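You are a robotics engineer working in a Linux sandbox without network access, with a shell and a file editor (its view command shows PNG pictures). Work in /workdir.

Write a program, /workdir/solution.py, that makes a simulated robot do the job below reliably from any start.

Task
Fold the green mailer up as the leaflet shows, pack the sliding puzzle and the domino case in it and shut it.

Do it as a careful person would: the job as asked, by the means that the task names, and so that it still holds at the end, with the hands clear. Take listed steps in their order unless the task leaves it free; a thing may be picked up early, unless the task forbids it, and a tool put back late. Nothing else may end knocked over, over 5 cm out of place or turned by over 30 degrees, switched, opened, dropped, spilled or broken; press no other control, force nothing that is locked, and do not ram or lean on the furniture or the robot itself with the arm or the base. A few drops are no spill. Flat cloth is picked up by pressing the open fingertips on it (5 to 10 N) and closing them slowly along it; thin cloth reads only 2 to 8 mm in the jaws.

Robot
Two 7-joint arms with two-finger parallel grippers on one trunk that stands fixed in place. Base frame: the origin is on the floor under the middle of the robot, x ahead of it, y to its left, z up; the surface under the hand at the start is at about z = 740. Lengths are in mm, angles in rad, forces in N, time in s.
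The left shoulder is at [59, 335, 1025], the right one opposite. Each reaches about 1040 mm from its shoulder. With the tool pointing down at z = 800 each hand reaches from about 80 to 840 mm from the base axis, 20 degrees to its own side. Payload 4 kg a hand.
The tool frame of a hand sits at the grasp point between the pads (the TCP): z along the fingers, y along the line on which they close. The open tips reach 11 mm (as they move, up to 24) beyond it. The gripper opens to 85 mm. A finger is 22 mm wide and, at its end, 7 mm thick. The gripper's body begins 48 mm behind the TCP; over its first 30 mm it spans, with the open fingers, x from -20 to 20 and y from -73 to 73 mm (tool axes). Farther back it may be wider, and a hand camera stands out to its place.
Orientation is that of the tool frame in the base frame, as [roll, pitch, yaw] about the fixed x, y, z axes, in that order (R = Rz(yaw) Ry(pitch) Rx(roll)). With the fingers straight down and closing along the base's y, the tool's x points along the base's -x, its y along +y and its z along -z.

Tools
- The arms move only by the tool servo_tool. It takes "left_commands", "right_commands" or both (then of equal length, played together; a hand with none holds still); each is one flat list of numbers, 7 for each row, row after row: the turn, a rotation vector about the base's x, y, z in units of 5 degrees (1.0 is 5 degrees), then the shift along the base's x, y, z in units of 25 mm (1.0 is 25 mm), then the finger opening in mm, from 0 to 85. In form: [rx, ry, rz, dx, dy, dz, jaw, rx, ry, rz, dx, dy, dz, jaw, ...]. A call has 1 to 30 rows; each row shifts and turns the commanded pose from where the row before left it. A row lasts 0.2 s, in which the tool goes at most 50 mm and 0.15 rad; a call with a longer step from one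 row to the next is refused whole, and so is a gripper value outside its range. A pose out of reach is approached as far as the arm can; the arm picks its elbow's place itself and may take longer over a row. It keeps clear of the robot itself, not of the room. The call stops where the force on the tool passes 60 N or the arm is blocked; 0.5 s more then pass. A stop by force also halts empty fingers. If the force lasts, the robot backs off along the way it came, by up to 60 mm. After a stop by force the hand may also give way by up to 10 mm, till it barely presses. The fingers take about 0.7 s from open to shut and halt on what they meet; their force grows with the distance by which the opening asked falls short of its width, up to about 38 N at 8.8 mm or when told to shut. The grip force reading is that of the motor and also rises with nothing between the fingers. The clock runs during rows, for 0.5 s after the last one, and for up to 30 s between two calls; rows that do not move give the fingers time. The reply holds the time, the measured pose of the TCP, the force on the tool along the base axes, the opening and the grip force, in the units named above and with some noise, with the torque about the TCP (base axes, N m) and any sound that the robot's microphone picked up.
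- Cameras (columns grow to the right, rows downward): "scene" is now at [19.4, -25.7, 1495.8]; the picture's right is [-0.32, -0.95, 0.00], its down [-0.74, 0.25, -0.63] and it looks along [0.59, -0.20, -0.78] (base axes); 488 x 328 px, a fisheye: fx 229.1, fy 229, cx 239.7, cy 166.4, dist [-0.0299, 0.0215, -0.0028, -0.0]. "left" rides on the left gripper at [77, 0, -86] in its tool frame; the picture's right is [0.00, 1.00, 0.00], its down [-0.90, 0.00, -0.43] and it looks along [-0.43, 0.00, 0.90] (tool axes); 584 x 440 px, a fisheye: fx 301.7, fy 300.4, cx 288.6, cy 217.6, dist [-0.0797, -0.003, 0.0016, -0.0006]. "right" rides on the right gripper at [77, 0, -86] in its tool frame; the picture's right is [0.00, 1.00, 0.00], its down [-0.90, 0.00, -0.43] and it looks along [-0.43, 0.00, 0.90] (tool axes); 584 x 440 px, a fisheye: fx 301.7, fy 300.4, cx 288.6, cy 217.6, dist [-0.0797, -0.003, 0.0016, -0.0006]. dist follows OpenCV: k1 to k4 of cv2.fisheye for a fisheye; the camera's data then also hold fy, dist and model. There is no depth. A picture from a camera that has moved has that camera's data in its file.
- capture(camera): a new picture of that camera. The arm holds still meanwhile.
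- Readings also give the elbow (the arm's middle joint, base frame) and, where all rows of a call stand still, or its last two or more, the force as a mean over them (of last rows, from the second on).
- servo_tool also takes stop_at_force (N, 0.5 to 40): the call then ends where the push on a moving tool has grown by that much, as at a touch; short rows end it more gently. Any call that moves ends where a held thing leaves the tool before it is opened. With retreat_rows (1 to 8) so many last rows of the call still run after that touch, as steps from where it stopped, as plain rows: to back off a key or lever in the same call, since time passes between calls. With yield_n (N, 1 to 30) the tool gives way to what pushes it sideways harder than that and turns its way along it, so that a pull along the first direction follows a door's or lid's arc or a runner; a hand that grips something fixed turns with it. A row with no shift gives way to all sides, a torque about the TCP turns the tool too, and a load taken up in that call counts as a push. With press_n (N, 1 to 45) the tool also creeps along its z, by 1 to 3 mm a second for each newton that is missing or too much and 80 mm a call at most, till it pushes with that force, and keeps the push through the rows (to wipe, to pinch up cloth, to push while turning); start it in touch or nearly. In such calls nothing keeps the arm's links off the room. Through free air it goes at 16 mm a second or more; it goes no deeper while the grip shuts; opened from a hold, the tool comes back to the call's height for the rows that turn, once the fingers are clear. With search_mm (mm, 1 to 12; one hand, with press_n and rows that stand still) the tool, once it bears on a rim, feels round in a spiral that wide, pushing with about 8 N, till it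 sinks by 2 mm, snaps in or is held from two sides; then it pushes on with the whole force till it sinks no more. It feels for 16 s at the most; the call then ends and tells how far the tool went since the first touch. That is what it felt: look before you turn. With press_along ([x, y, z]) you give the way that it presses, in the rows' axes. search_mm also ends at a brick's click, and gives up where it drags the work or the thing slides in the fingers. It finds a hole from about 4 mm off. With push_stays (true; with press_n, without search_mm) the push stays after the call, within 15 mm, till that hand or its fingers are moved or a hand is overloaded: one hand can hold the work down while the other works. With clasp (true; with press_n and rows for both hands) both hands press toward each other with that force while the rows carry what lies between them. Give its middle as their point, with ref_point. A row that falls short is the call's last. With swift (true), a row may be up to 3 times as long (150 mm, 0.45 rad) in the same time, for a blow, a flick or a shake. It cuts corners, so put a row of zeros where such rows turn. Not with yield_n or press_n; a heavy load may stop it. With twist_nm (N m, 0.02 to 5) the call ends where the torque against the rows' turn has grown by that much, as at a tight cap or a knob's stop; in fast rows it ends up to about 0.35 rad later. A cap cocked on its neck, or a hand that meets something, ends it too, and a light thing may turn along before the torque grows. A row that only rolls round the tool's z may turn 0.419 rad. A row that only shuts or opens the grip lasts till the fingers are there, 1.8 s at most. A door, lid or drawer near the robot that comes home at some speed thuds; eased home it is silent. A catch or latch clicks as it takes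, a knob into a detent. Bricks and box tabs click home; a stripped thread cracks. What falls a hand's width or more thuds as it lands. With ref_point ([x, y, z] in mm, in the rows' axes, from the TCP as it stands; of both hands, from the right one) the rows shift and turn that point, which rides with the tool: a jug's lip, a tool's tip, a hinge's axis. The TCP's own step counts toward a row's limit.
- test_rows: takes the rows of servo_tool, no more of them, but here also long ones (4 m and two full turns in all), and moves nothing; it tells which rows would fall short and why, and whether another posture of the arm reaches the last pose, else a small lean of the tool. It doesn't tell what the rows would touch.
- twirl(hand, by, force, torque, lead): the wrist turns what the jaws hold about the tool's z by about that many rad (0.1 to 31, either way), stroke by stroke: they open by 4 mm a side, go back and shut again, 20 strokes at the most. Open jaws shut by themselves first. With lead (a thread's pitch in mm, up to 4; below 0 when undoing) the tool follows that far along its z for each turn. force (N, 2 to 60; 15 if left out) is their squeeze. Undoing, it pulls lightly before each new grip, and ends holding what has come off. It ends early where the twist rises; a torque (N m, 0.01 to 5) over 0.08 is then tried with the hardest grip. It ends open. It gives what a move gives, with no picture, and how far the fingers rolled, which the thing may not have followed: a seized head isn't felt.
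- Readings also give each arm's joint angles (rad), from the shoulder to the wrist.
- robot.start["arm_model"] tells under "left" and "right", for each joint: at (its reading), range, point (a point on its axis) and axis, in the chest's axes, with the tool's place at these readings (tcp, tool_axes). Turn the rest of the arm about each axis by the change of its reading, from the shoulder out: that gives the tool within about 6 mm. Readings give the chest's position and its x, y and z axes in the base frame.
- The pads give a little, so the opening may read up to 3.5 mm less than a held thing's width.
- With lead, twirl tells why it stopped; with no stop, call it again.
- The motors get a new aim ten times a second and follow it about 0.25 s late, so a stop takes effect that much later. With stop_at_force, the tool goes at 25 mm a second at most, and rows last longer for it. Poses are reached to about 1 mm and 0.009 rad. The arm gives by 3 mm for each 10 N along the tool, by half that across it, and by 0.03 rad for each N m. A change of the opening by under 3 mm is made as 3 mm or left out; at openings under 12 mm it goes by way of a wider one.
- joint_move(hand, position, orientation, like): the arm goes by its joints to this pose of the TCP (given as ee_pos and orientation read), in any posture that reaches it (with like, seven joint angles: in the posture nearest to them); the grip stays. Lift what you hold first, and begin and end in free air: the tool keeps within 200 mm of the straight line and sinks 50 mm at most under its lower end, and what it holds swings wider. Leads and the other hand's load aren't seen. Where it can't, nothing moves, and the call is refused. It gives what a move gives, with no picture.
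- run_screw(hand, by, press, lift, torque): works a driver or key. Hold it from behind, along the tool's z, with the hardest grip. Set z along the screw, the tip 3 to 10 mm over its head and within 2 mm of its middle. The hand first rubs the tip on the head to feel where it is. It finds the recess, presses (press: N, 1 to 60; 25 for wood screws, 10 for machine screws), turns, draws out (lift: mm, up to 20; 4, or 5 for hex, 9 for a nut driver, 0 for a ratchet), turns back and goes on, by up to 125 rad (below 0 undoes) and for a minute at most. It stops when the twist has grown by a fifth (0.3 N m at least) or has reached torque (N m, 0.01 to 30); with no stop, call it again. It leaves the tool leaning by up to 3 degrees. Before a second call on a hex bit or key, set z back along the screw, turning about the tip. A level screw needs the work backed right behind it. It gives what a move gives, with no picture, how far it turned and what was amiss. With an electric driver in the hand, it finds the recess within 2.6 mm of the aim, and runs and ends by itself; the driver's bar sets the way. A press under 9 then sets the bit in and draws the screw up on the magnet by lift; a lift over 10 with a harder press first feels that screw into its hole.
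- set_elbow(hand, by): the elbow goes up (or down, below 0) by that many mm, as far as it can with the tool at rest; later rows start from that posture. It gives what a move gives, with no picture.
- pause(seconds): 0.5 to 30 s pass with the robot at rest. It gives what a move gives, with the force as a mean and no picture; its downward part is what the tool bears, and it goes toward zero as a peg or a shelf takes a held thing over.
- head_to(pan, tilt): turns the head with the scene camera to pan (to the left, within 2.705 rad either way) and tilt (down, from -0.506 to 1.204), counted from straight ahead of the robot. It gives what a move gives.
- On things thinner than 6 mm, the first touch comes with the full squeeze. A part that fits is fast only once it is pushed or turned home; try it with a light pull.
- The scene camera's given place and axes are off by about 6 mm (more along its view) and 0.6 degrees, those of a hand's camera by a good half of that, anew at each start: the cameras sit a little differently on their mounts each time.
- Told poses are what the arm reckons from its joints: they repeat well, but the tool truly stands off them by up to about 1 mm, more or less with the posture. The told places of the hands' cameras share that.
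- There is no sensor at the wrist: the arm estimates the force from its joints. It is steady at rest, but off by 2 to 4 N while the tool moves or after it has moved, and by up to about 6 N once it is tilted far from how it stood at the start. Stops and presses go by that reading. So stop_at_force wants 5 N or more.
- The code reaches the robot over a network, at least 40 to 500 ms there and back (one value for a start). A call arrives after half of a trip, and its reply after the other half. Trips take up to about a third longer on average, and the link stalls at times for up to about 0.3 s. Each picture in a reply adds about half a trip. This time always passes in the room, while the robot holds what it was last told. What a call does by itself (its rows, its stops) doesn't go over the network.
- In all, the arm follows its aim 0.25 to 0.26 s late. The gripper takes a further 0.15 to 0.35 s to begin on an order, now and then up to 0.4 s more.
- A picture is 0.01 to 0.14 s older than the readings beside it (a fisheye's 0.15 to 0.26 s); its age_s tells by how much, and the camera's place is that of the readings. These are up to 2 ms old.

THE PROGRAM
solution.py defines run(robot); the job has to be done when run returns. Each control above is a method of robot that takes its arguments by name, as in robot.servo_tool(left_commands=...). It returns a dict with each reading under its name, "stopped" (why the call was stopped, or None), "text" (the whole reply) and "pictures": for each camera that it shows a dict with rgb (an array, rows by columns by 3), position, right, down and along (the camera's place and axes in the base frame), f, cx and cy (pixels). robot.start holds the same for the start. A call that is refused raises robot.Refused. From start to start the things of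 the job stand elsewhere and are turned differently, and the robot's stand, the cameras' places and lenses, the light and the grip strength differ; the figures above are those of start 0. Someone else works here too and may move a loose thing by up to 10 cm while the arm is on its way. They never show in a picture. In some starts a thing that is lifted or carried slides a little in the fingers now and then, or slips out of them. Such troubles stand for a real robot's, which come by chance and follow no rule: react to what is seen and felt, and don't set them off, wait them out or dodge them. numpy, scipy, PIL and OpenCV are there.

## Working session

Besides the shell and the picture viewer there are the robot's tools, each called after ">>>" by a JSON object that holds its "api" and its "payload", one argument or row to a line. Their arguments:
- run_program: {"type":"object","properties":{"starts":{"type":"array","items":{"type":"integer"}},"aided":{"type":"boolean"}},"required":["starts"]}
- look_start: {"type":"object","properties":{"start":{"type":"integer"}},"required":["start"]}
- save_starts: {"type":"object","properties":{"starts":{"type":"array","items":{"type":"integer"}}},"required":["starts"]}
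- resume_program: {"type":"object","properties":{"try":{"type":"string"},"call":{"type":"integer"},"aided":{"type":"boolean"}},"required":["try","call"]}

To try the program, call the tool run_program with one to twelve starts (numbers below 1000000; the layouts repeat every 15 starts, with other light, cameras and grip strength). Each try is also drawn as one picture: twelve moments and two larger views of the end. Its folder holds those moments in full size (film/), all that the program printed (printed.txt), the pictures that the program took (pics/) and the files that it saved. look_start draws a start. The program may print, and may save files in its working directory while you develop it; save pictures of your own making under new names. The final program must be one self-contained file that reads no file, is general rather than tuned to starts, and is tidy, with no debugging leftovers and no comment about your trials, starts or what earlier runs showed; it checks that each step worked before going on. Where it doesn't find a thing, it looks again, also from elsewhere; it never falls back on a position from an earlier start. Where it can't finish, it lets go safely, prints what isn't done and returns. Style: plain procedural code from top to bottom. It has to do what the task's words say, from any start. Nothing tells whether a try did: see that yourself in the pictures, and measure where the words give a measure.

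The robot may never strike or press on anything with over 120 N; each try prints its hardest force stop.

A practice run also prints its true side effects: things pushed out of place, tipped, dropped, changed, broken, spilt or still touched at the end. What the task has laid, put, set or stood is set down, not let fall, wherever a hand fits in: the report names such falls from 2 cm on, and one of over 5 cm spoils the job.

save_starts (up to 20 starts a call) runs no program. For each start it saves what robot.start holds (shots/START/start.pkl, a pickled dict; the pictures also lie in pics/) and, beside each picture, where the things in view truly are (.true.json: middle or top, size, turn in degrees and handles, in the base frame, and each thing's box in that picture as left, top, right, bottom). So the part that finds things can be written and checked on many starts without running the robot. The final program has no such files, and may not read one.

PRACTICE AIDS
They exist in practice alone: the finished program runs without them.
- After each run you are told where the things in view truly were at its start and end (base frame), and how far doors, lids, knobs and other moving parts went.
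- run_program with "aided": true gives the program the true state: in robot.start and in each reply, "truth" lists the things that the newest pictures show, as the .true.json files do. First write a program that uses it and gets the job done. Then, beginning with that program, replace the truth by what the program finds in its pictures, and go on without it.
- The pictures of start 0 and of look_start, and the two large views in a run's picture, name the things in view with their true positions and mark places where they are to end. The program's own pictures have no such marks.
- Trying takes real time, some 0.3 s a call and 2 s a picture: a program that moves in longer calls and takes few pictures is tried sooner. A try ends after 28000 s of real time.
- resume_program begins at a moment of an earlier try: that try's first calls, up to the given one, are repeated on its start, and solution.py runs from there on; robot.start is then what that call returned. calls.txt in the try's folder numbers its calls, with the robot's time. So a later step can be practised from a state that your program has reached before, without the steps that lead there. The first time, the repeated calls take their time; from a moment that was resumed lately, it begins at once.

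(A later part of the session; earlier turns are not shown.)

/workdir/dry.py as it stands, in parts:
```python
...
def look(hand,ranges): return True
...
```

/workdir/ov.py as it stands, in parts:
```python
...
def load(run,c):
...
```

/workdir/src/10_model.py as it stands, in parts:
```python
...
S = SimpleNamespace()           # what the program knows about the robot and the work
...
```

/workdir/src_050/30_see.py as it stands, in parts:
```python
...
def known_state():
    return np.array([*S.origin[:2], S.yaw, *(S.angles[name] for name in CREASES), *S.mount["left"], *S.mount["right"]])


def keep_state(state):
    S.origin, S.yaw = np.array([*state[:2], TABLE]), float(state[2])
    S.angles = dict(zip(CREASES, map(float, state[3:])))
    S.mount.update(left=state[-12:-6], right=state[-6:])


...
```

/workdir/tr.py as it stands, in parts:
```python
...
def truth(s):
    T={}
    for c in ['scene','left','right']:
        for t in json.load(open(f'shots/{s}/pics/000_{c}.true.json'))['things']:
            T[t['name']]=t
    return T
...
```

```bash
cd /workdir && cat lg.py; cat dev.py; python3 lg.py 052_start23 355 378 right | cut -c1-220
```

```text
"""lg.py RUN from to [hand]: compact log"""
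import sys,re,glob,pickle,numpy as np
exec(open('src/10_model.py').read()+open('src/20_move.py').read())
np.set_printoptions(precision=1,suppress=True,linewidth=200)
run,a,b=sys.argv[1],int(sys.argv[2]),int(sys.argv[3]); hs=sys.argv[4:] or HANDS
saved=pickle.load(open(f'runs/{run}/saved.pkl','rb'))
for blk in open(f'runs/{run}/log.txt').read().split('== ')[1:]:
    w=blk.split()
    if not w[0].isdigit() or not a<=int(w[0])<=b: continue
    n=int(w[0]); o=f"{n} {w[1][:5]} {'>'.join(w[2].split('>')[-2:])}"
    if 'left_ee_pos' in blk:
        R={k:eval(v) for k,v in re.findall(r'^(\w[\w ]*): ([-\[\d].*[\]\d])$',blk,re.M) if k.split('_')[0] in('t','left','right') and 'allow' not in k}
        S.reply=R; sv=saved[n]; S.origin=np.array(sv['origin'][1]); S.yaw=sv['yaw']; S.aim={h:np.array(q[1]) for h,q in sv['aim'].items()}
        o+=f" t={R['t']}"
        for h in hs:
            m=measured(h); o+=f" | {h[0]} {to_box(m[:3])} aim {to_box(S.aim[h][:3])} F {force(h)@about_z(S.yaw)} op {opening(h)}/{S.aim[h][6]:.0f}"
            if len(hs)==1: o+=f" j {np.round(R[h+'_joint angles'],1).tolist()} el {np.round(R[h+'_elbow']).tolist()}"
    print(o,*[l[:90] for l in blk.split('\n') if l.startswith('!!')])

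# ======================== development wrapper
import pickle, os, copy, time
np.set_printoptions(precision=1, suppress=True, linewidth=200)
D=SimpleNamespace(n=0,T={},seen=[],saved={},log=open('log.txt','w'))
_call=call
def _name(n): return n.replace('green mailer ','').replace('lid wing','wing').replace('tuck flap','tuck')
def _plain(x):
    if isinstance(x,np.ndarray): return ('A',x.tolist())
    if isinstance(x,dict): return {k:_plain(v) for k,v in x.items()}
    if isinstance(x,np.floating): return float(x)
    return x
def _back(x):
    if isinstance(x,tuple) and len(x)==2 and x[0]=='A': return np.array(x[1])
    if isinstance(x,dict): return {k:_back(v) for k,v in x.items()}
    return x
def _snap(): return {k:_plain(v) for k,v in vars(S).items() if k not in('robot','reply')}
def call(control,**kw):
    D.saved[D.n]=_snap() if control!='servo_tool' else {**_snap(),'aim':D.aim}
    try: r=_call(control,**kw)
    except S.robot.Refused as e:
        D.log.write(f'== REFUSED {control} {str(kw)[:300]} {e}\n'); raise
    D.n+=1; D.aim=_plain(S.aim); D.saved[D.n]=_snap(); pickle.dump(D.saved,open('saved.pkl','wb'))
    who=[f.name for f in __import__('traceback').extract_stack()[:-1] if f.name not in('move','call','<module>','run','_run_code','_run_module_code','run_path','_run_module_as_main')]
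    D.log.write(f'== {D.n} {control} {">".join(who)} {str(kw)[:120]}\n{r["text"]}\n'); D.log.flush()
    if control=='capture':
        for t in r.get('truth',[]): D.T[_name(t['name'])]=t
        D.seen=[_name(t['name']) for t in r.get('truth',[])]
        pickle.dump((kw['camera'],r['pictures'][kw['camera']],dict(D.T),D.seen,_snap()),open(f'cap{D.n:03d}.pkl','wb'))
    for l in r['text'].split('\n'):
        if any(k in l for k in ('reach','short','blocked','heard','stopped in')): D.log.write('!! '+l+'\n'); note('  !',who[-1] if who else '',l[:110])
    if control=='joint_move': D.aim={**D.aim,kw['hand']:_plain(measured(kw['hand'],S.aim[kw['hand']][6]))}
    return r
def note(*a): print(f'[{D.n}]',*a,file=D.notes,flush=True)
D.notes=open('notes.txt','w')
def short(n): return ''.join(w[0] for w in n.split()) if ' ' in n else n
def report(tag):
    m=D.T.get('green mailer')
    o=f'{tag} {S.origin[:2]} {S.yaw:.1f}'
    if m and 'green mailer' in D.seen: o+=f" err {about_z(-S.yaw)[:2,:2]@(S.origin[:2]-m['centre'][:2])} {S.yaw-m['yaw']:.1f}"+(f" tilt {m['tilt']}" if m['tilt'] else '')
    for n in CREASES:
        t=D.T[n]['now'] if n in D.seen else None
        if abs(S.angles[n])>2 or abs(t or 0)>2: o+=f" {short(n)}={S.angles[n]:.0f}"+(f'/{t:.0f}' if t is not None else '')
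    note(o)
def show(tag,*hs): note(tag,*[f"| {h[0]} {to_box(measured(h)[:3])} F {force(h)@about_z(S.yaw)} op {opening(h)}" for h in hs or HANDS])
if 'look' in globals():
    _look=look
    def look(*a,**k):
        r=_look(*a,**k); report(f"{__import__('traceback').extract_stack()[-3].name}>{__import__('traceback').extract_stack()[-2].name} {a[0][0]} {r} {getattr(D,'share',0):.2f}"); return r
    _fit=fit
    def fit(*a,**k):
        r=_fit(*a,**k); D.share=r[1]; return r
_begin=begin
def begin(robot):
    _begin(robot)
    if RESUME:
        D.n=RESUME[0]
        for k,v in RESUME[1].items(): setattr(S,k,_back(v))
    D.aim=_plain(S.aim)
355 servo attempt>fold_wing t=894.4 | r [119.6  82.3 124. ] aim [120.  82. 124.] F [ 2.4 -1.1  0.7] op 0.0/0 j [-0.4, 1.5, -1.2, 1.2, -0.1, 0.7, 1.8] el [446.0, -496.0, 1045.0]
356 servo attempt>fold_wing t=898.7 | r [ 33.8  49.6 124.5] aim [ 34.   49.5 124. ] F [ 3.5 -1.5  0.3] op 14.7/15 j [-0.3, 1.5, -1.2, 1.3, -0.2, 0.6, 1.8] el [463.0, -449.0, 1045.0]
357 pause fold_wing>wait t=902.4 | r [ 33.4  49.3 124.5] aim [ 34.   49.5 124. ] F [ 3.1 -1.4  0. ] op 14.7/15 j [-0.3, 1.5, -1.2, 1.3, -0.2, 0.6, 1.8] el [463.0, -448.0, 1045.0]
358 servo attempt>fold_wing t=903.8 | r [ 49.7  27.7 123.8] aim [ 50.  28. 124.] F [ 3.3 -0.1 -1.5] op 72.3/72 j [-0.3, 1.5, -1.2, 1.4, -0.2, 0.5, 1.8] el [458.0, -466.0, 1043.0]
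359 servo attempt>fold_wing t=905.3 | r [156.9  28.1 152.6] aim [156.3  28.  152.5] F [ 1.9 -1.1  1.7] op 73.0/72 j [-0.5, 1.5, -1.2, 1.5, -0.1, 0.6, 1.8] el [418.0, -547.0, 1071.0]
360 servo fold_wing>release t=907.3 | r [155.8  27.6 152.4] aim [156.3  28.  152.5] F [ 1.8 -1.1  1.7] op 72.3/72 j [-0.5, 1.5, -1.2, 1.5, -0.1, 0.6, 1.8] el [418.0, -546.0, 1071.0]
361 servo fold_wing>release t=909.0 | r [156.   27.6 152.4] aim [156.3  28.  152.5] F [ 1.7 -1.1  2.1] op 73.0/72 j [-0.5, 1.5, -1.2, 1.5, -0.1, 0.6, 1.8] el [418.0, -546.0, 1071.0]
362 servo fold_wing>park t=912.1 | r [155.8  27.7 152.5] aim [156.3  28.  152.5] F [ 1.9 -0.8  1.4] op 73.0/72 j [-0.5, 1.5, -1.2, 1.5, -0.1, 0.6, 1.8] el [418.0, -546.0, 1071.0]
363 joint park>swing t=926.4 | r [155.8  27.7 152.5] aim [156.3  28.  152.5] F [ 2.6 -0.5  1.1] op 73.0/72 j [-0.5, 1.5, -1.2, 1.5, -0.1, 0.6, 1.8] el [418.0, -546.0, 1071.0]
364 servo attempt>fold_wing t=929.8 | r [ 69.2 -29.9 199.8] aim [ 70. -30. 200.] F [ 0.2  0.7 -0.1] op 85.0/85 j [0.6, 0.9, -0.4, 0.8, 0.3, 1.5, 0.7] el [344.0, -150.0, 1278.0]
365 captu look>take
366 servo close_mailer>park t=931.6 | r [ 65.3 -31.5 199.7] aim [ 66.1 -31.  200. ] F [ 0.4 -0.2  0.1] op 85.0/85 j [0.6, 0.9, -0.4, 0.8, 0.3, 1.5, 0.7] el [344.0, -152.0, 1279.0]
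367 joint park>swing t=936.7 | r [ 65.4 -31.5 199.7] aim [ 66.1 -31.  200. ] F [ 0.5 -0.5 -0.3] op 85.0/85 j [0.6, 0.9, -0.4, 0.8, 0.3, 1.5, 0.7] el [344.0, -152.0, 1279.0]
368 captu look>take
369 servo steady_mailer>park t=940.3 | r [298.7   9.9 239.9] aim [300.  10. 240.] F [ 0.3 -0.1  1.3] op 85.0/85 j [0.1, 0.7, -0.4, 1.1, 0.3, 1.4, 1.1] el [322.0, -304.0, 1353.0]
370 joint park>swing t=942.4 | r [300.5  10.3 239.5] aim [300.5  10.3 239.5] F [-0.8 -0.4  0.6] op 85.0/85 j [0.1, 0.7, -0.6, 1.1, 0.4, 1.4, 1.0] el [332.0, -322.0, 1346.0]
371 servo close_mailer>steady_mailer t=945.8 | r [113.9  -3.9 123.1] aim [113.6  -4.  122.8] F [ 2.1 -1.9 -0.7] op 59.5/60 j [-0.5, 1.6, -1.3, 1.5, -0.1, 0.5, 1.8] el [424.0, -541.0, 1016.0]
372 servo steady_mailer>press_on t=946.7 | r [84.4 -4.  96.6] aim [84.2 -4.  96.6] F [ 2.9 -0.2  0.9] op 59.5/60 j [-0.4, 1.7, -1.3, 1.5, -0.0, 0.5, 1.8] el [435.0, -518.0, 991.0]
373 servo steady_mailer>press_on t=948.1 | r [84.5 -3.8 81.9] aim [84.2 -4.  81.6] F [ 3.2 -1.   1.3] op 59.5/60 j [-0.4, 1.7, -1.3, 1.5, -0.0, 0.5, 1.8] el [435.0, -516.0, 980.0]
374 servo steady_mailer>press_on t=949.5 | r [84.9 -3.5 72.6] aim [84.2 -4.  72.6] F [ 3.5 -1.4  0.8] op 59.5/60 j [-0.4, 1.7, -1.3, 1.5, -0.0, 0.5, 1.8] el [434.0, -516.0, 972.0]
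375 servo press_on>bear_down t=950.6 | r [84.4 -3.7 67.9] aim [84.4 -4.2 67.6] F [ 3.4 -1.7  1.1] op 59.5/60 j [-0.4, 1.7, -1.3, 1.5, -0.0, 0.5, 1.8] el [434.0, -515.0, 968.0]
376 servo press_on>bear_down t=951.8 | r [84.5 -4.3 62.7] aim [84.5 -4.6 62.6] F [ 2.1 -1.   1.1] op 59.5/60 j [-0.4, 1.7, -1.3, 1.5, -0.0, 0.5, 1.9] el [433.0, -515.0, 964.0]
377 servo let_go>set_jaw t=953.3 | r [84.4 -4.2 62.9] aim [84.5 -4.6 62.6] F [ 2.3 -1.1  1.2] op 59.5/60 j [-0.4, 1.7, -1.3, 1.5, -0.0, 0.5, 1.8] el [433.0, -515.0, 964.0]
378 servo let_go>let_go t=954.9 | r [84.3 -4.2 62.8] aim [84.5 -4.6 62.6] F [ 1.9 -1.1  1.3] op 59.5/60 j [-0.4, 1.7, -1.3, 1.5, -0.0, 0.5, 1.8] el [433.0, -515.0, 964.0]
```

```bash
cd /workdir && python3 lg.py 052_start25 183 210 right | cut -c1-150; grep -E "^\[(199|217|231|249)\]" runs/052_start25/notes.txt | cut -c1-300; cat ov.py
```

```text
183 servo fold_side_wall>roll_wall t=440.1 | r [66.3 -4.2 46.7] aim [67.2 -4.  44.7] F [0.7 0.7 2.7] op 56.4/56 j [0.2, 1.1, -0.9, 1.5, 0.8, 0.6, 1.9]
184 servo fold_side_wall>roll_wall t=442.6 | r [75.5 -4.4 14.7] aim [74.8 -4.  15. ] F [ 1.9 -0.1  0.8] op 28.4/30 j [0.5, 1.1, -0.8, 1.1, 0.7, 1.2, 1
185 servo fold_side_wall>roll_wall t=444.9 | r [84.7 -4.5 15.6] aim [84.9 -4.  15. ] F [ 0.7 -0.5  2.3] op 9.6/9 j [0.5, 1.1, -0.8, 1.2, 0.7, 1.1, 1.9
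186 servo fold_side_wall>roll_wall t=447.3 | r [81.9 21.6 20.7] aim [85. 30. 24.] F [-0.3 -9.1 -2.2] op 10.8/9 j [0.9, 0.9, -0.3, 1.6, 1.3, 0.8, 1.0] 
187 servo roll_wall>bear_down t=448.4 | r [81.3 22.1 18.3] aim [85. 30. 19.] F [ 0.7 -8.7  0.4] op 10.8/9 j [0.9, 0.9, -0.3, 1.6, 1.3, 0.8, 1.0] el [2
188 servo roll_wall>bear_down t=449.3 | r [81.1 22.6 17.8] aim [85.6 30.3 14. ] F [  2.5 -10.    7.3] op 10.8/9 j [0.9, 0.9, -0.3, 1.6, 1.4, 0.8, 1.0]
189 servo roll_wall>bear_down t=450.3 | r [81.2 22.8 16.9] aim [87.3 29.7  9. ] F [  2.3 -11.   12.1] op 10.8/9 j [0.9, 0.9, -0.3, 1.6, 1.4, 0.8, 1.0]
190 servo roll_wall>bear_down t=451.3 | r [80.9 22.6 16.1] aim [88.9 28.6  4. ] F [-0.1 -8.5 17.4] op 10.8/9 j [0.9, 0.9, -0.3, 1.6, 1.4, 0.8, 1.0] el
191 servo roll_wall>bear_down t=452.2 | r [80.9 22.7 15.6] aim [89.  28.9 -1. ] F [  3.  -12.1  25.4] op 10.8/9 j [0.9, 0.9, -0.3, 1.6, 1.4, 0.8, 1.0]
192 servo roll_wall>bear_down t=453.2 | r [80.9 22.9 15.1] aim [91.  27.2 -6. ] F [ 0.3 -9.6 30.1] op 10.8/9 j [0.9, 0.9, -0.3, 1.6, 1.4, 0.8, 1.0] el
193 servo roll_wall>bear_down t=454.2 | r [80.9 22.5 14.5] aim [ 91.4  26.9 -11. ] F [ 0.6 -9.7 37.5] op 10.8/9 j [0.9, 0.9, -0.3, 1.6, 1.4, 0.8, 1.0]
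194 servo roll_wall>bear_down t=455.0 | r [80.9 22.6 14.2] aim [ 91.9  26.5 -13.7] F [  1.5 -10.4  40.3] op 10.8/9 j [0.9, 0.9, -0.3, 1.6, 1.4, 0.8, 1
195 servo fold_side_wall>roll_wall t=456.4 | r [80.8 17.6 14. ] aim [80.9 22.6 14.2] F [ 3.6 -5.4  1.7] op 10.8/9 j [0.9, 0.9, -0.3, 1.6, 1.3, 0.8, 1.
196 servo roll_wall>set_jaw t=457.7 | r [80.4 19.8 16.1] aim [80.9 22.6 14.2] F [ 2.8 -4.7  3.8] op 33.6/34 j [0.9, 0.9, -0.3, 1.6, 1.4, 0.8, 1.0] el 
197 servo fold_side_wall>roll_wall t=459.5 | r [ 85.1  -3.9 110.3] aim [ 85.  -4. 110.] F [ 0.7 -0.9 -0.9] op 33.6/34 j [0.5, 0.9, -0.8, 1.3, 0.8, 1.2
198 servo attempt>fold_side_wall t=460.6 | r [170.  -30.8 170.7] aim [170. -30. 170.] F [-0.2 -0.2 -0.2] op 85.0/85 j [0.0, 0.8, -1.0, 1.6, 0.6, 1.0, 
199 captu look>take
200 servo attempt>fold_side_wall t=462.4 | r [ 85.3  -3.8 110.2] aim [ 85.  -4. 110.] F [ 1.   0.9 -0.5] op 0.0/0 j [0.5, 1.0, -0.8, 1.1, 0.7, 1.3, 1.
201 servo fold_side_wall>press_on t=463.1 | r [85.3 -4.2 86.2] aim [85. -4. 86.] F [ 1.6 -0.5  0.5] op 0.0/0 j [0.5, 1.0, -0.8, 1.1, 0.7, 1.3, 1.9] el
202 servo fold_side_wall>press_on t=464.3 | r [84.8 -4.7 70.9] aim [85. -4. 71.] F [ 0.8 -0.2  0.6] op 0.0/0 j [0.5, 1.0, -0.8, 1.1, 0.7, 1.2, 1.9] el
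203 servo fold_side_wall>press_on t=465.5 | r [84.  -4.4 66.5] aim [85. -4. 62.] F [ 1.4 -1.7  6.6] op 0.0/0 j [0.5, 1.0, -0.8, 1.1, 0.7, 1.2, 1.9] el
204 servo press_on>bear_down t=466.5 | r [83.9 -4.4 66.3] aim [85.4 -4.9 57. ] F [ 2.4 -1.7 12.6] op 0.0/0 j [0.5, 1.0, -0.8, 1.1, 0.7, 1.2, 1.9] el [
205 servo press_on>bear_down t=467.4 | r [83.9 -4.4 66.2] aim [86.3 -5.8 52. ] F [ 3.8 -1.7 19.8] op 0.0/0 j [0.5, 1.0, -0.8, 1.1, 0.7, 1.2, 1.9] el [
206 servo press_on>bear_down t=468.4 | r [83.9 -4.4 66. ] aim [88.1 -6.7 47. ] F [ 2.  -1.  25.8] op 0.0/0 j [0.5, 1.0, -0.8, 1.2, 0.7, 1.2, 1.9] el [
207 servo press_on>bear_down t=469.4 | r [83.7 -4.5 65.8] aim [88.9 -7.2 42.8] F [ 2.  -0.9 31.2] op 0.0/0 j [0.5, 1.0, -0.8, 1.2, 0.7, 1.2, 1.9] el [
208 servo fold_side_wall>lift_off t=471.2 | r [83.5 -5.2 71.9] aim [83.7 -4.5 71.8] F [-0.2 -0.   0.2] op 0.0/0 j [0.5, 1.0, -0.8, 1.1, 0.7, 1.2, 1.9]
209 servo fold_side_wall>lift_off t=472.3 | r [ 84.   -4.9 172. ] aim [ 83.7  -4.5 171.8] F [ 0.1  0.5 -0.6] op 0.0/0 j [0.5, 0.9, -0.9, 1.0, 0.7, 1.5
210 servo hold>park t=474.5 | r [300.5   9.9 239.8] aim [300.  10. 240.] F [ 1.1 -0.3  0. ] op 0.0/0 j [-0.1, 0.6, -1.0, 1.4, 0.5, 1.4, 2.2] el [307.0
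[199] fold_side_wall>inspect r True 0.76 [484.9 196.7] -91.6 err [ 1.3 -0. ] -0.6 fw=90/90 bw=87/88 lfe=92/94 lbe=91/90 rfe=92/90 rbe=92/90 row=89/90 rwt=90/82 riw=90/97
[217] hold>inspect r True 0.92 [481.  199.4] -91.7 err [-1.3 -4.1] -0.7 fw=90/90 bw=88/88 lfe=92/94 lbe=90 rfe=92/90 rbe=92/90 row=90/90 rwt=90/87 riw=90/93
[231] carry>inspect l True 0.81 [537.2 148. ] -90.6 err [ 0.  -2.8] -0.6 fw=90/90 bw=88/88 lfe=92/94 lbe=91/90 low=46 rfe=92/90 rbe=92/90 row=90/90 rwt=90/87 riw=90/93
[249] fold_side_wall>inspect l True 0.91 [535.8 146.6] -90.5 err [ 1.4 -4.2] -0.5 fw=90/90 bw=89/89 lfe=92/90 lbe=91 low=89/90 lwt=90/94 liw=90/86 rfe=92/90 rbe=92/90 row=89/90 rwt=90/87 riw=90/93
"""ov.py RUN call... : overlay of the truth model on the captures"""
from tv import *
def back(x):
    if isinstance(x,tuple) and len(x)==2 and x[0]=='A': return np.array(x[1])
    if isinstance(x,dict): return {k:back(v) for k,v in x.items()}
    return x
def load(run,c):
    n,p,T,seen,snap=pickle.load(open(glob.glob(f'runs/{run}/cap{int(c):03d}.pkl')[0],'rb'))
    for k,v in snap.items(): setattr(S,k,back(v))
    S.mount.setdefault('scene',np.zeros(6))
    est=known_state(); tr=est.copy(); m=T.get('green mailer')
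    if m:
        tr[:3]=*m['centre'][:2],m['yaw']
        for i,nm in enumerate(CREASES):
            if nm in T: tr[3+i]=T[nm]['now']
    return as_shot(n,p),est,tr,T,seen
if __name__=='__main__':
    ims=[]
    for a in sys.argv[1:]:
        if 'start' in a: run=a; continue
        shot,est,tr,T,seen=load(run,a); im=overlay(shot,tr); sh=match_edges(shot,tr,4)[3]
        cv2.putText(im,f'{run[:3]}/{a} {sh:.2f}',(5,20),0,0.7,(0,255,255),2); ims.append(im)
    sheet(ims,min(3,len(ims)))
```

```bash
cd /workdir && python3 ov.py 052_start23 365 391 418 419 && echo ok
```

```text
ok
```

View /workdir/v/m.png

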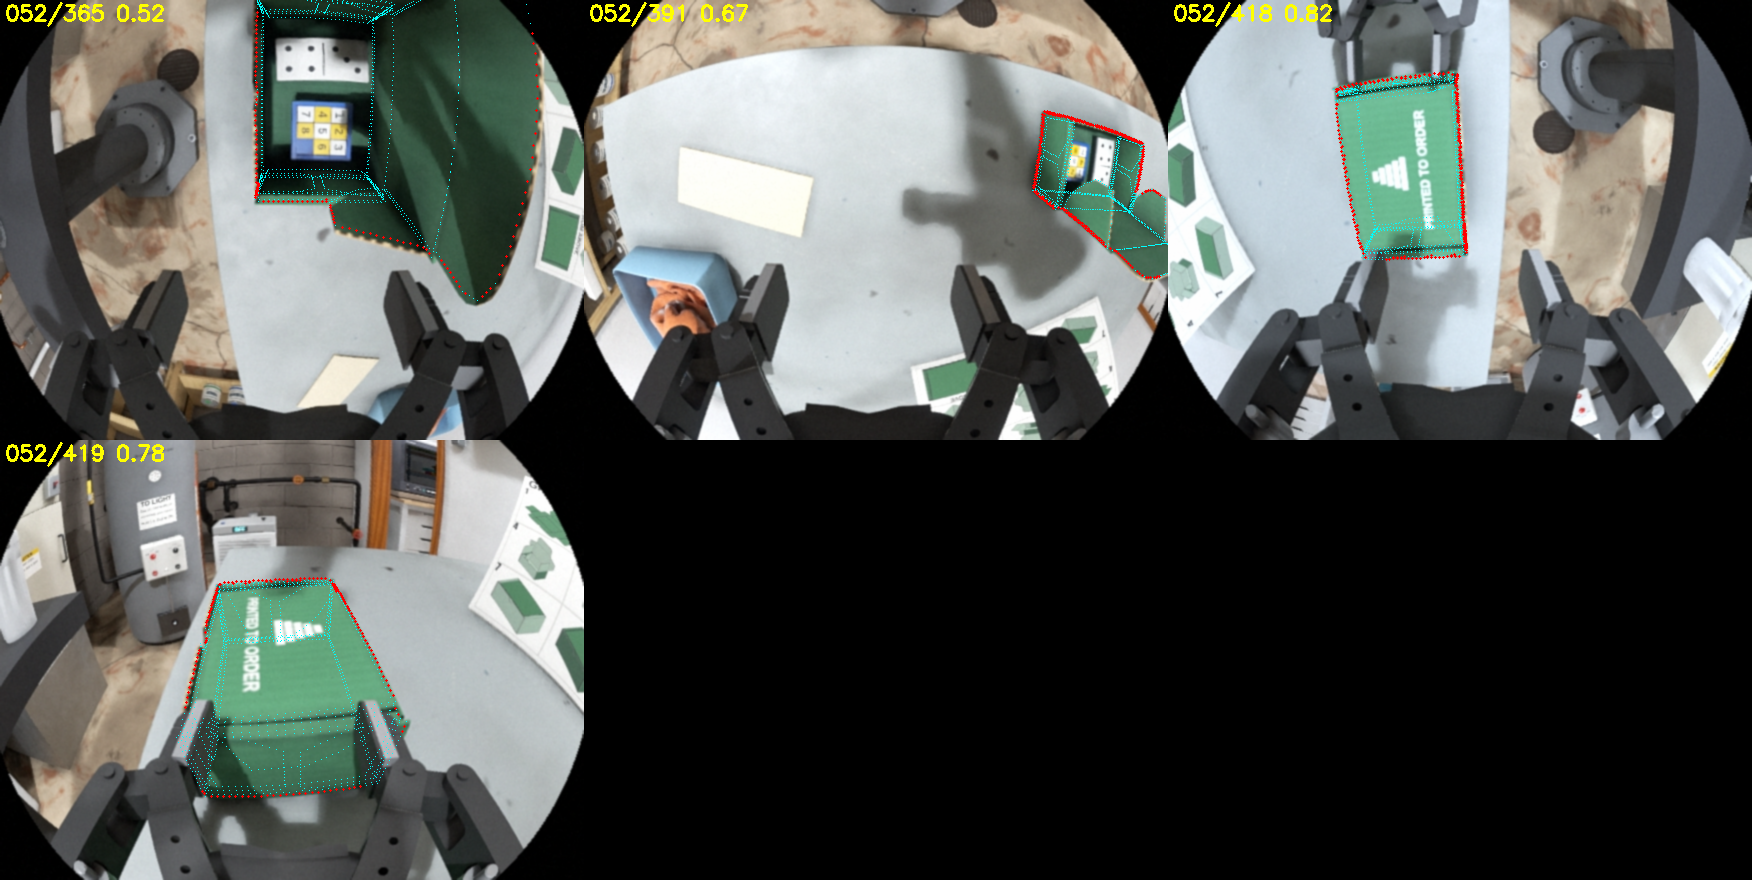

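```bash
cd /workdir && cat tl.py tv.py | head -80; for r in runs/051* runs/052*; do echo -n "$r: "; grep -E "fold_wing>inspect|steady_mailer>inspect|bend_tuck" $r/notes.txt | sed -E 's/^\[[0-9]+\] (\S+) ([lr]) \S+ \S+ \[.*\] \S+ err \[(.*)\] (\S+) .*/\2[\3]\4/' | tr '\n' ' '; echo; done
```

```text
"""tl.py RUN [call...]: replay look() on the captures of a run"""
from ov import *
exec(open('src/40_look.py').read())
def short(n): return ''.join(w[0] for w in n.split()) if ' ' in n else n
OLD={'fold_back':{'back wall':(35,100)}}
def replay(run,c,ranges,truthprior=False):
    global take
    shot,est,tr,T,seen=load(run,c); take=lambda h:shot
    if truthprior:
        for n in CREASES:
            if n not in ranges and n in T: S.angles[n]=T[n]['now']+3*(abs(T[n]['now'])>3)
    t=time.time(); r=look(shot.name,ranges); st=known_state()
    print(run,c,r,f'{match_edges(shot,st,4)[3]:.2f}/{match_edges(shot,tr,4)[3]:.2f} {time.time()-t:.1f}s',st[:3]-tr[:3],' '.join(f'{short(n)}={S.angles[n]:.0f}/{tr[3+i]:.0f}' for i,n in enumerate(CREASES) if abs(S.angles[n])>2 or abs(tr[3+i])>2))
if __name__=='__main__':
    bw={'back wall':(35,100)}; fw={'front wall':(0,100)}; E=lambda h:dict.fromkeys((h+' front ear',h+' back ear'),(-15,95)); W={'right '+k:(0,90) for k in('outer wall','wall top','inner wall')}
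    for c,r in ((24,{}),(50,{}),(66,{'back wall':(0,60)}),(85,bw),(104,fw),(109,{}),(115,{}),(117,{}),(119,{})): replay('045_start4',c,r,True)
    for c,r in ((24,{}),(58,{}),(93,bw),(112,fw),(117,{}),(123,{}),(137,E('left')),(149,{}),(166,E('right')),(193,W),(195,W),(210,W)): replay('045_start0',c,r)
import pickle,glob,time,sys
exec(open('src/10_model.py').read()+open('src/30_see.py').read())
np.set_printoptions(precision=1,suppress=True,linewidth=200)
S.mount={k:np.zeros(6) for k in ('left','right','scene')}
def tname(n): return n.replace('lid wing','wing').replace('tuck flap','tuck')
def overlay(shot,state):
    im=np.clip(shot.rgb,0,255).astype(np.uint8)[:,:,::-1].copy(); px=rim_pixels(shot,state)
    for p in px: cv2.circle(im,tuple(np.round(p).astype(int).tolist()),0,(255,255,0),-1)
    for p in px[match_edges(shot,state,3)[0]]: cv2.circle(im,tuple(np.round(p).astype(int).tolist()),1,(0,0,255),-1)
    return im
def sheet(ims,n=3,path='v/m.png',size=None):
    ims=[cv2.resize(i,size or (584,440),interpolation=cv2.INTER_AREA) for i in ims]; ims+=[ims[0]*0]*(-len(ims)%n); cv2.imwrite(path,np.vstack([np.hstack(ims[i:i+n]) for i in range(0,len(ims),n)]))
if __name__=='__main__':
    from tr import truth
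    ims=[]
    for s in range(15):
        m=truth(s)['green mailer']; d=pickle.load(open(f'shots/{s}/start.pkl','rb')); shot=as_shot('left',d['pictures']['left'])
        S.origin=np.array([570,150,740.]); S.yaw=-90; S.angles=dict.fromkeys(CREASES,0.)
        t=time.time(); st=search_place(shot,known_state(),240,180); t1=time.time()-t
        sp={'x':20,'y':20,'yaw':10}; a,sh=fit([shot],st,sp); sp.update({('left',k):3.5 if k<3 else 0.35 for k in range(6)}); b,sh2=fit([shot],a,sp)
        tr=np.r_[m['centre'][:2],m['yaw']]; print(s,st[:3]-tr,a[:3]-tr,round(sh,2),b[:3]-tr,round(sh2,2),b[-12:-9],np.round(b[-9:-6],2).tolist(),round(t1,1),round(time.time()-t-t1,1)); ims.append(overlay(shot,b))
    sheet([ims[k] for k in (0,9)],2,size=(876,660))
runs/051_start0: l[ 0.9 -0.8]-0.0 l[ 0.6 -0.7]0.1 l[ 0.6 -0.8]0.1 l[ 2.1 -0.7]-0.2 r[-2.3 -0.1]0.3 r[-1.8  0.3]-0.2 r[-2.5  1.2]0.4 
runs/051_start12: l[-0.1 -0.2]-0.1 r[0.7 1.3]-0.6 r[-0.6  1.3]-0.5 r[-1.1  0.9]-0.0 
runs/051_start14: 
runs/051_start2: l[-1.6  1.4]0.7 l[-1.5  1. ]0.8 l[-1.   1.3]0.8 l[-0.5  1.3]1.0 r[-1.8  0.2]0.6 r[-2.   0.2]0.3 r[-0.8  3.4]0.3 
runs/051_start3: l[-1.5  0. ]0.2 l[-1.3  0.1]0.2 l[-1.2  0.1]0.2 l[-0.6 -0.5]0.2 r[ 0.6 -0.1]0.4 r[0.4 0.2]0.3 r[0.6 2.6]0.3 
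runs/051_start5: 
runs/051_start6: l[-0.8  0.8]0.4 l[0.  1.4]0.2 l[-0.6  1.2]0.1 r[-0.9  0.1]0.0 r[-1.   0.2]-0.1 r[-1.5  2.5]0.1 
runs/051_start7: l[-0.6  0.3]0.4 r[-1.5 -0.6]0.6 r[-1.5 -0.4]0.1 r[-1.3  1.8]0.3 
runs/052_start20: l[-0.9  0. ]-0.2 r[-0.2  0.5]-0.3 r[1.5 0.9]-0.4 r[-1.   1.5]-0.3 
runs/052_start21: l[-1.9  1.4]0.3 r[-0.9  0.5]0.3 r[-0.9  1. ]0.3 r[-3.4  1.3]0.1 
runs/052_start22: l[-0.7  0.4]-0.4 r[ 0.6 -2.4]0.7 r[ 2.2 -0.7]0.4 r[-0.5 -0. ]0.3 
runs/052_start23: l[-0.8  1. ]0.0 r[4.5 1.7]0.4 r[4.8 1.6]0.5 r[1.9 2.6]-1.9 r[1.  1.7]-0.1 
runs/052_start25: l[-0.1  2.4]-0.5 r[ 1.9 -0. ]-0.5 r[ 1.9 -0.6]-0.6 r[-1.3 -0.4]-0.3 
runs/052_start26: l[-1.6  1.8]0.1 r[1.2 1.6]0.4 r[1.2 2.1]0.3 r[-1.1  2.2]0.2 
runs/052_start29: l[0.2 1. ]0.2 r[1.3 1.2]0.5 r[1.9 2.5]0.3 r[-0.1  3.1]0.3 
runs/052_start42: l[-0.9  1.6]-0.0 r[-0.5  2.7]-0.2 r[-0.7  3.1]-0.3 r[-2.9  3.3]0.1 
```

```bash
cd /workdir && cat > tlid.py <<'EOF'
from tl import *
import re
for d in sorted(glob.glob('runs/05[012]*')):
    run=d.split('/')[1]
    cs=[(int(m.group(1)),m.group(2)) for m in re.finditer(r'\[(\d+)\] (?:shut_lid>inspect|close_mailer>shut_lid) ([lr])',open(d+'/notes.txt').read())]
    if len(cs)<2 or cs[1][1]!='r': continue
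    out=run
    import tl
    for label,lr,rr in (('L0+R',{}, {"lid": (50, 90)}),('R',None,{"lid": (50, 90)})):
        shotl,*_=load(run,cs[0][0]); keep=known_state()
        if lr is not None:
            tl.take=lambda h:shotl; look('left',lr); keep=known_state()
        shot,est,tr,T,seen=load(run,cs[1][0]); keep_state(keep); tl.take=lambda h:shot
        r=look('right',rr); out+=f" | {label} {r} lid {S.angles['lid']:.0f} tuck {S.angles['tuck']:.0f} bw {S.angles['back wall']:.0f} err {known_state()[:3]-tr[:3]}"
    print(out)
EOF
python3 tlid.py
```

```text
052_start20 | L0+R True lid 86 tuck 90 bw 93 err [ 2.   1.  -0.2] | R True lid 86 tuck 90 bw 93 err [ 1.5  1.1 -0.2]
052_start21 | L0+R True lid 88 tuck 90 bw 92 err [ 0.9  3.2 -0.3] | R True lid 88 tuck 90 bw 92 err [ 0.7  3.2 -0.3]
052_start22 | L0+R True lid 86 tuck 90 bw 93 err [ 0.9  0.7 -0.6] | R True lid 86 tuck 90 bw 93 err [ 0.6  0.8 -0.6]
052_start23 | L0+R True lid 87 tuck 90 bw 93 err [ 2.4 -1.2  0.2] | R True lid 88 tuck 90 bw 93 err [ 2.  -1.1  0.2]
052_start25 | L0+R True lid 85 tuck 90 bw 93 err [ 1.1  1.5 -0.5] | R True lid 87 tuck 90 bw 92 err [-0.5  1.7 -0.5]
052_start26 | L0+R True lid 87 tuck 90 bw 93 err [2.5 0.6 0.5] | R True lid 87 tuck 90 bw 93 err [2.2 0.7 0.5]
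052_start29 | L0+R True lid 88 tuck 90 bw 92 err [2.7 0.4 0.3] | R True lid 88 tuck 90 bw 92 err [2.3 0.5 0.3]
052_start42 | L0+R True lid 87 tuck 90 bw 93 err [ 3.5  2.4 -0.3] | R True lid 88 tuck 90 bw 92 err [ 2.3  2.4 -0.3]
```

```bash
cd /workdir && cat > tmv.py <<'EOF'
import pickle,glob,sys,numpy as np
for d in sorted(glob.glob('runs/05[012]*')):
    last={}; o=d
    for f in sorted(glob.glob(d+'/cap*.pkl')):
        n,p,T,seen,snap=pickle.load(open(f,'rb')); c=int(f[-7:-4])
        for k in seen:
            t=T[k]
            if 'centre' not in t or 'now' in t: continue
            q=np.array(t['centre'])
            if k in last:
                j=np.linalg.norm(q[:2]-last[k][1][:2])
                if k=='green mailer':
                    if c<26 and j>3: o+=f' | mailer {last[k][0]}->{c} {j:.0f}'
                elif j>6 and q[2]<760 and last[k][1][2]<760 and q[1]<100: o+=f' | {k} {last[k][0]}->{c} {j:.0f}'
            last[k]=(c,q)
    print(o)
EOF
python3 tmv.py; ls runs/052_start20 | head -30 | tr '\n' ' '; ls shots/0 | head
```

```text
runs/050_start0
runs/050_start1 | domino case 300->303 8
runs/050_start13
runs/050_start9
runs/051_start0
runs/051_start12
runs/051_start14
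runs/051_start2
runs/051_start3
runs/051_start5
runs/051_start6
runs/051_start7
runs/052_start20
runs/052_start21
runs/052_start22
runs/052_start23
runs/052_start25
runs/052_start26
runs/052_start29
runs/052_start42
calls.txt cap006.pkl cap008.pkl cap010.pkl cap012.pkl cap015.pkl cap017.pkl cap019.pkl cap021.pkl cap024.pkl cap035.pkl cap042.pkl cap048.pkl cap058.pkl cap076.pkl cap098.pkl cap117.pkl cap123.pkl cap129.pkl cap145.pkl cap153.pkl cap172.pkl cap205.pkl cap223.pkl cap237.pkl cap256.pkl cap268.pkl cap274.pkl cap276.pkl cap282.pkl pics
start.pkl
```

```bash
cd /workdir && cat tr.py | head -20; cat > tmv2.py <<'EOF'
import pickle,glob,sys,numpy as np
from tr import truth
for d in sorted(glob.glob('runs/05[012]*')):
    s=int(d.split('start')[1]); T0=truth(s%15); first={}; o=d
    for f in sorted(glob.glob(d+'/cap*.pkl'))[:9]:
        n,p,T,seen,snap=pickle.load(open(f,'rb'))
        for k in seen:
            if k in T0 and k not in first and 'centre' in T[k] and 'now' not in T[k]:
                first[k]=1; j=np.linalg.norm(np.array(T[k]['centre'][:2])-T0[k]['centre'][:2])
                if j>2: o+=f' | {k} {j:.0f}'
    print(o,len(first))
EOF
python3 tmv2.py
```

```text
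import json,sys,numpy as np,pickle
def truth(s):
    T={}
    for c in ['scene','left','right']:
        for t in json.load(open(f'shots/{s}/pics/000_{c}.true.json'))['things']:
            T[t['name']]=t
    return T
if __name__=='__main__':
  for s in range(15):
    T=truth(s)
    d=pickle.load(open(f'shots/{s}/start.pkl','rb'))
    print(s,[(k[:6],T[k]['centre'],T[k]['size'],T[k]['yaw']) for k in ['green mailer','sliding puzzle','domino case'] if k in T], T['green mailer inside']['size'],d['chest position'])
  names=set()
  for s in range(15): names|=set(truth(s))
  print(names)
  for s in [0,1,2]:
    T=truth(s); m=T['green mailer']; a=np.radians(m['yaw']); R=np.array([[np.cos(a),-np.sin(a)],[np.sin(a),np.cos(a)]]); c=np.array(m['centre'][:2])
    for k,t in T.items():
        if 'pivot' in t:
            f=lambda p: np.round(R.T@(np.array(p[:2])-c),1)
runs/050_start0 4
runs/050_start1 5
runs/050_start13 3
runs/050_start9 3
runs/051_start0 4
runs/051_start12 3
runs/051_start14 4
runs/051_start2 4
runs/051_start3 4
runs/051_start5 4
runs/051_start6 4
runs/051_start7 4
runs/052_start20 4
runs/052_start21 4
runs/052_start22 4
runs/052_start23 4
runs/052_start25 4
runs/052_start26 4
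runs/052_start29 4
runs/052_start42 3
```

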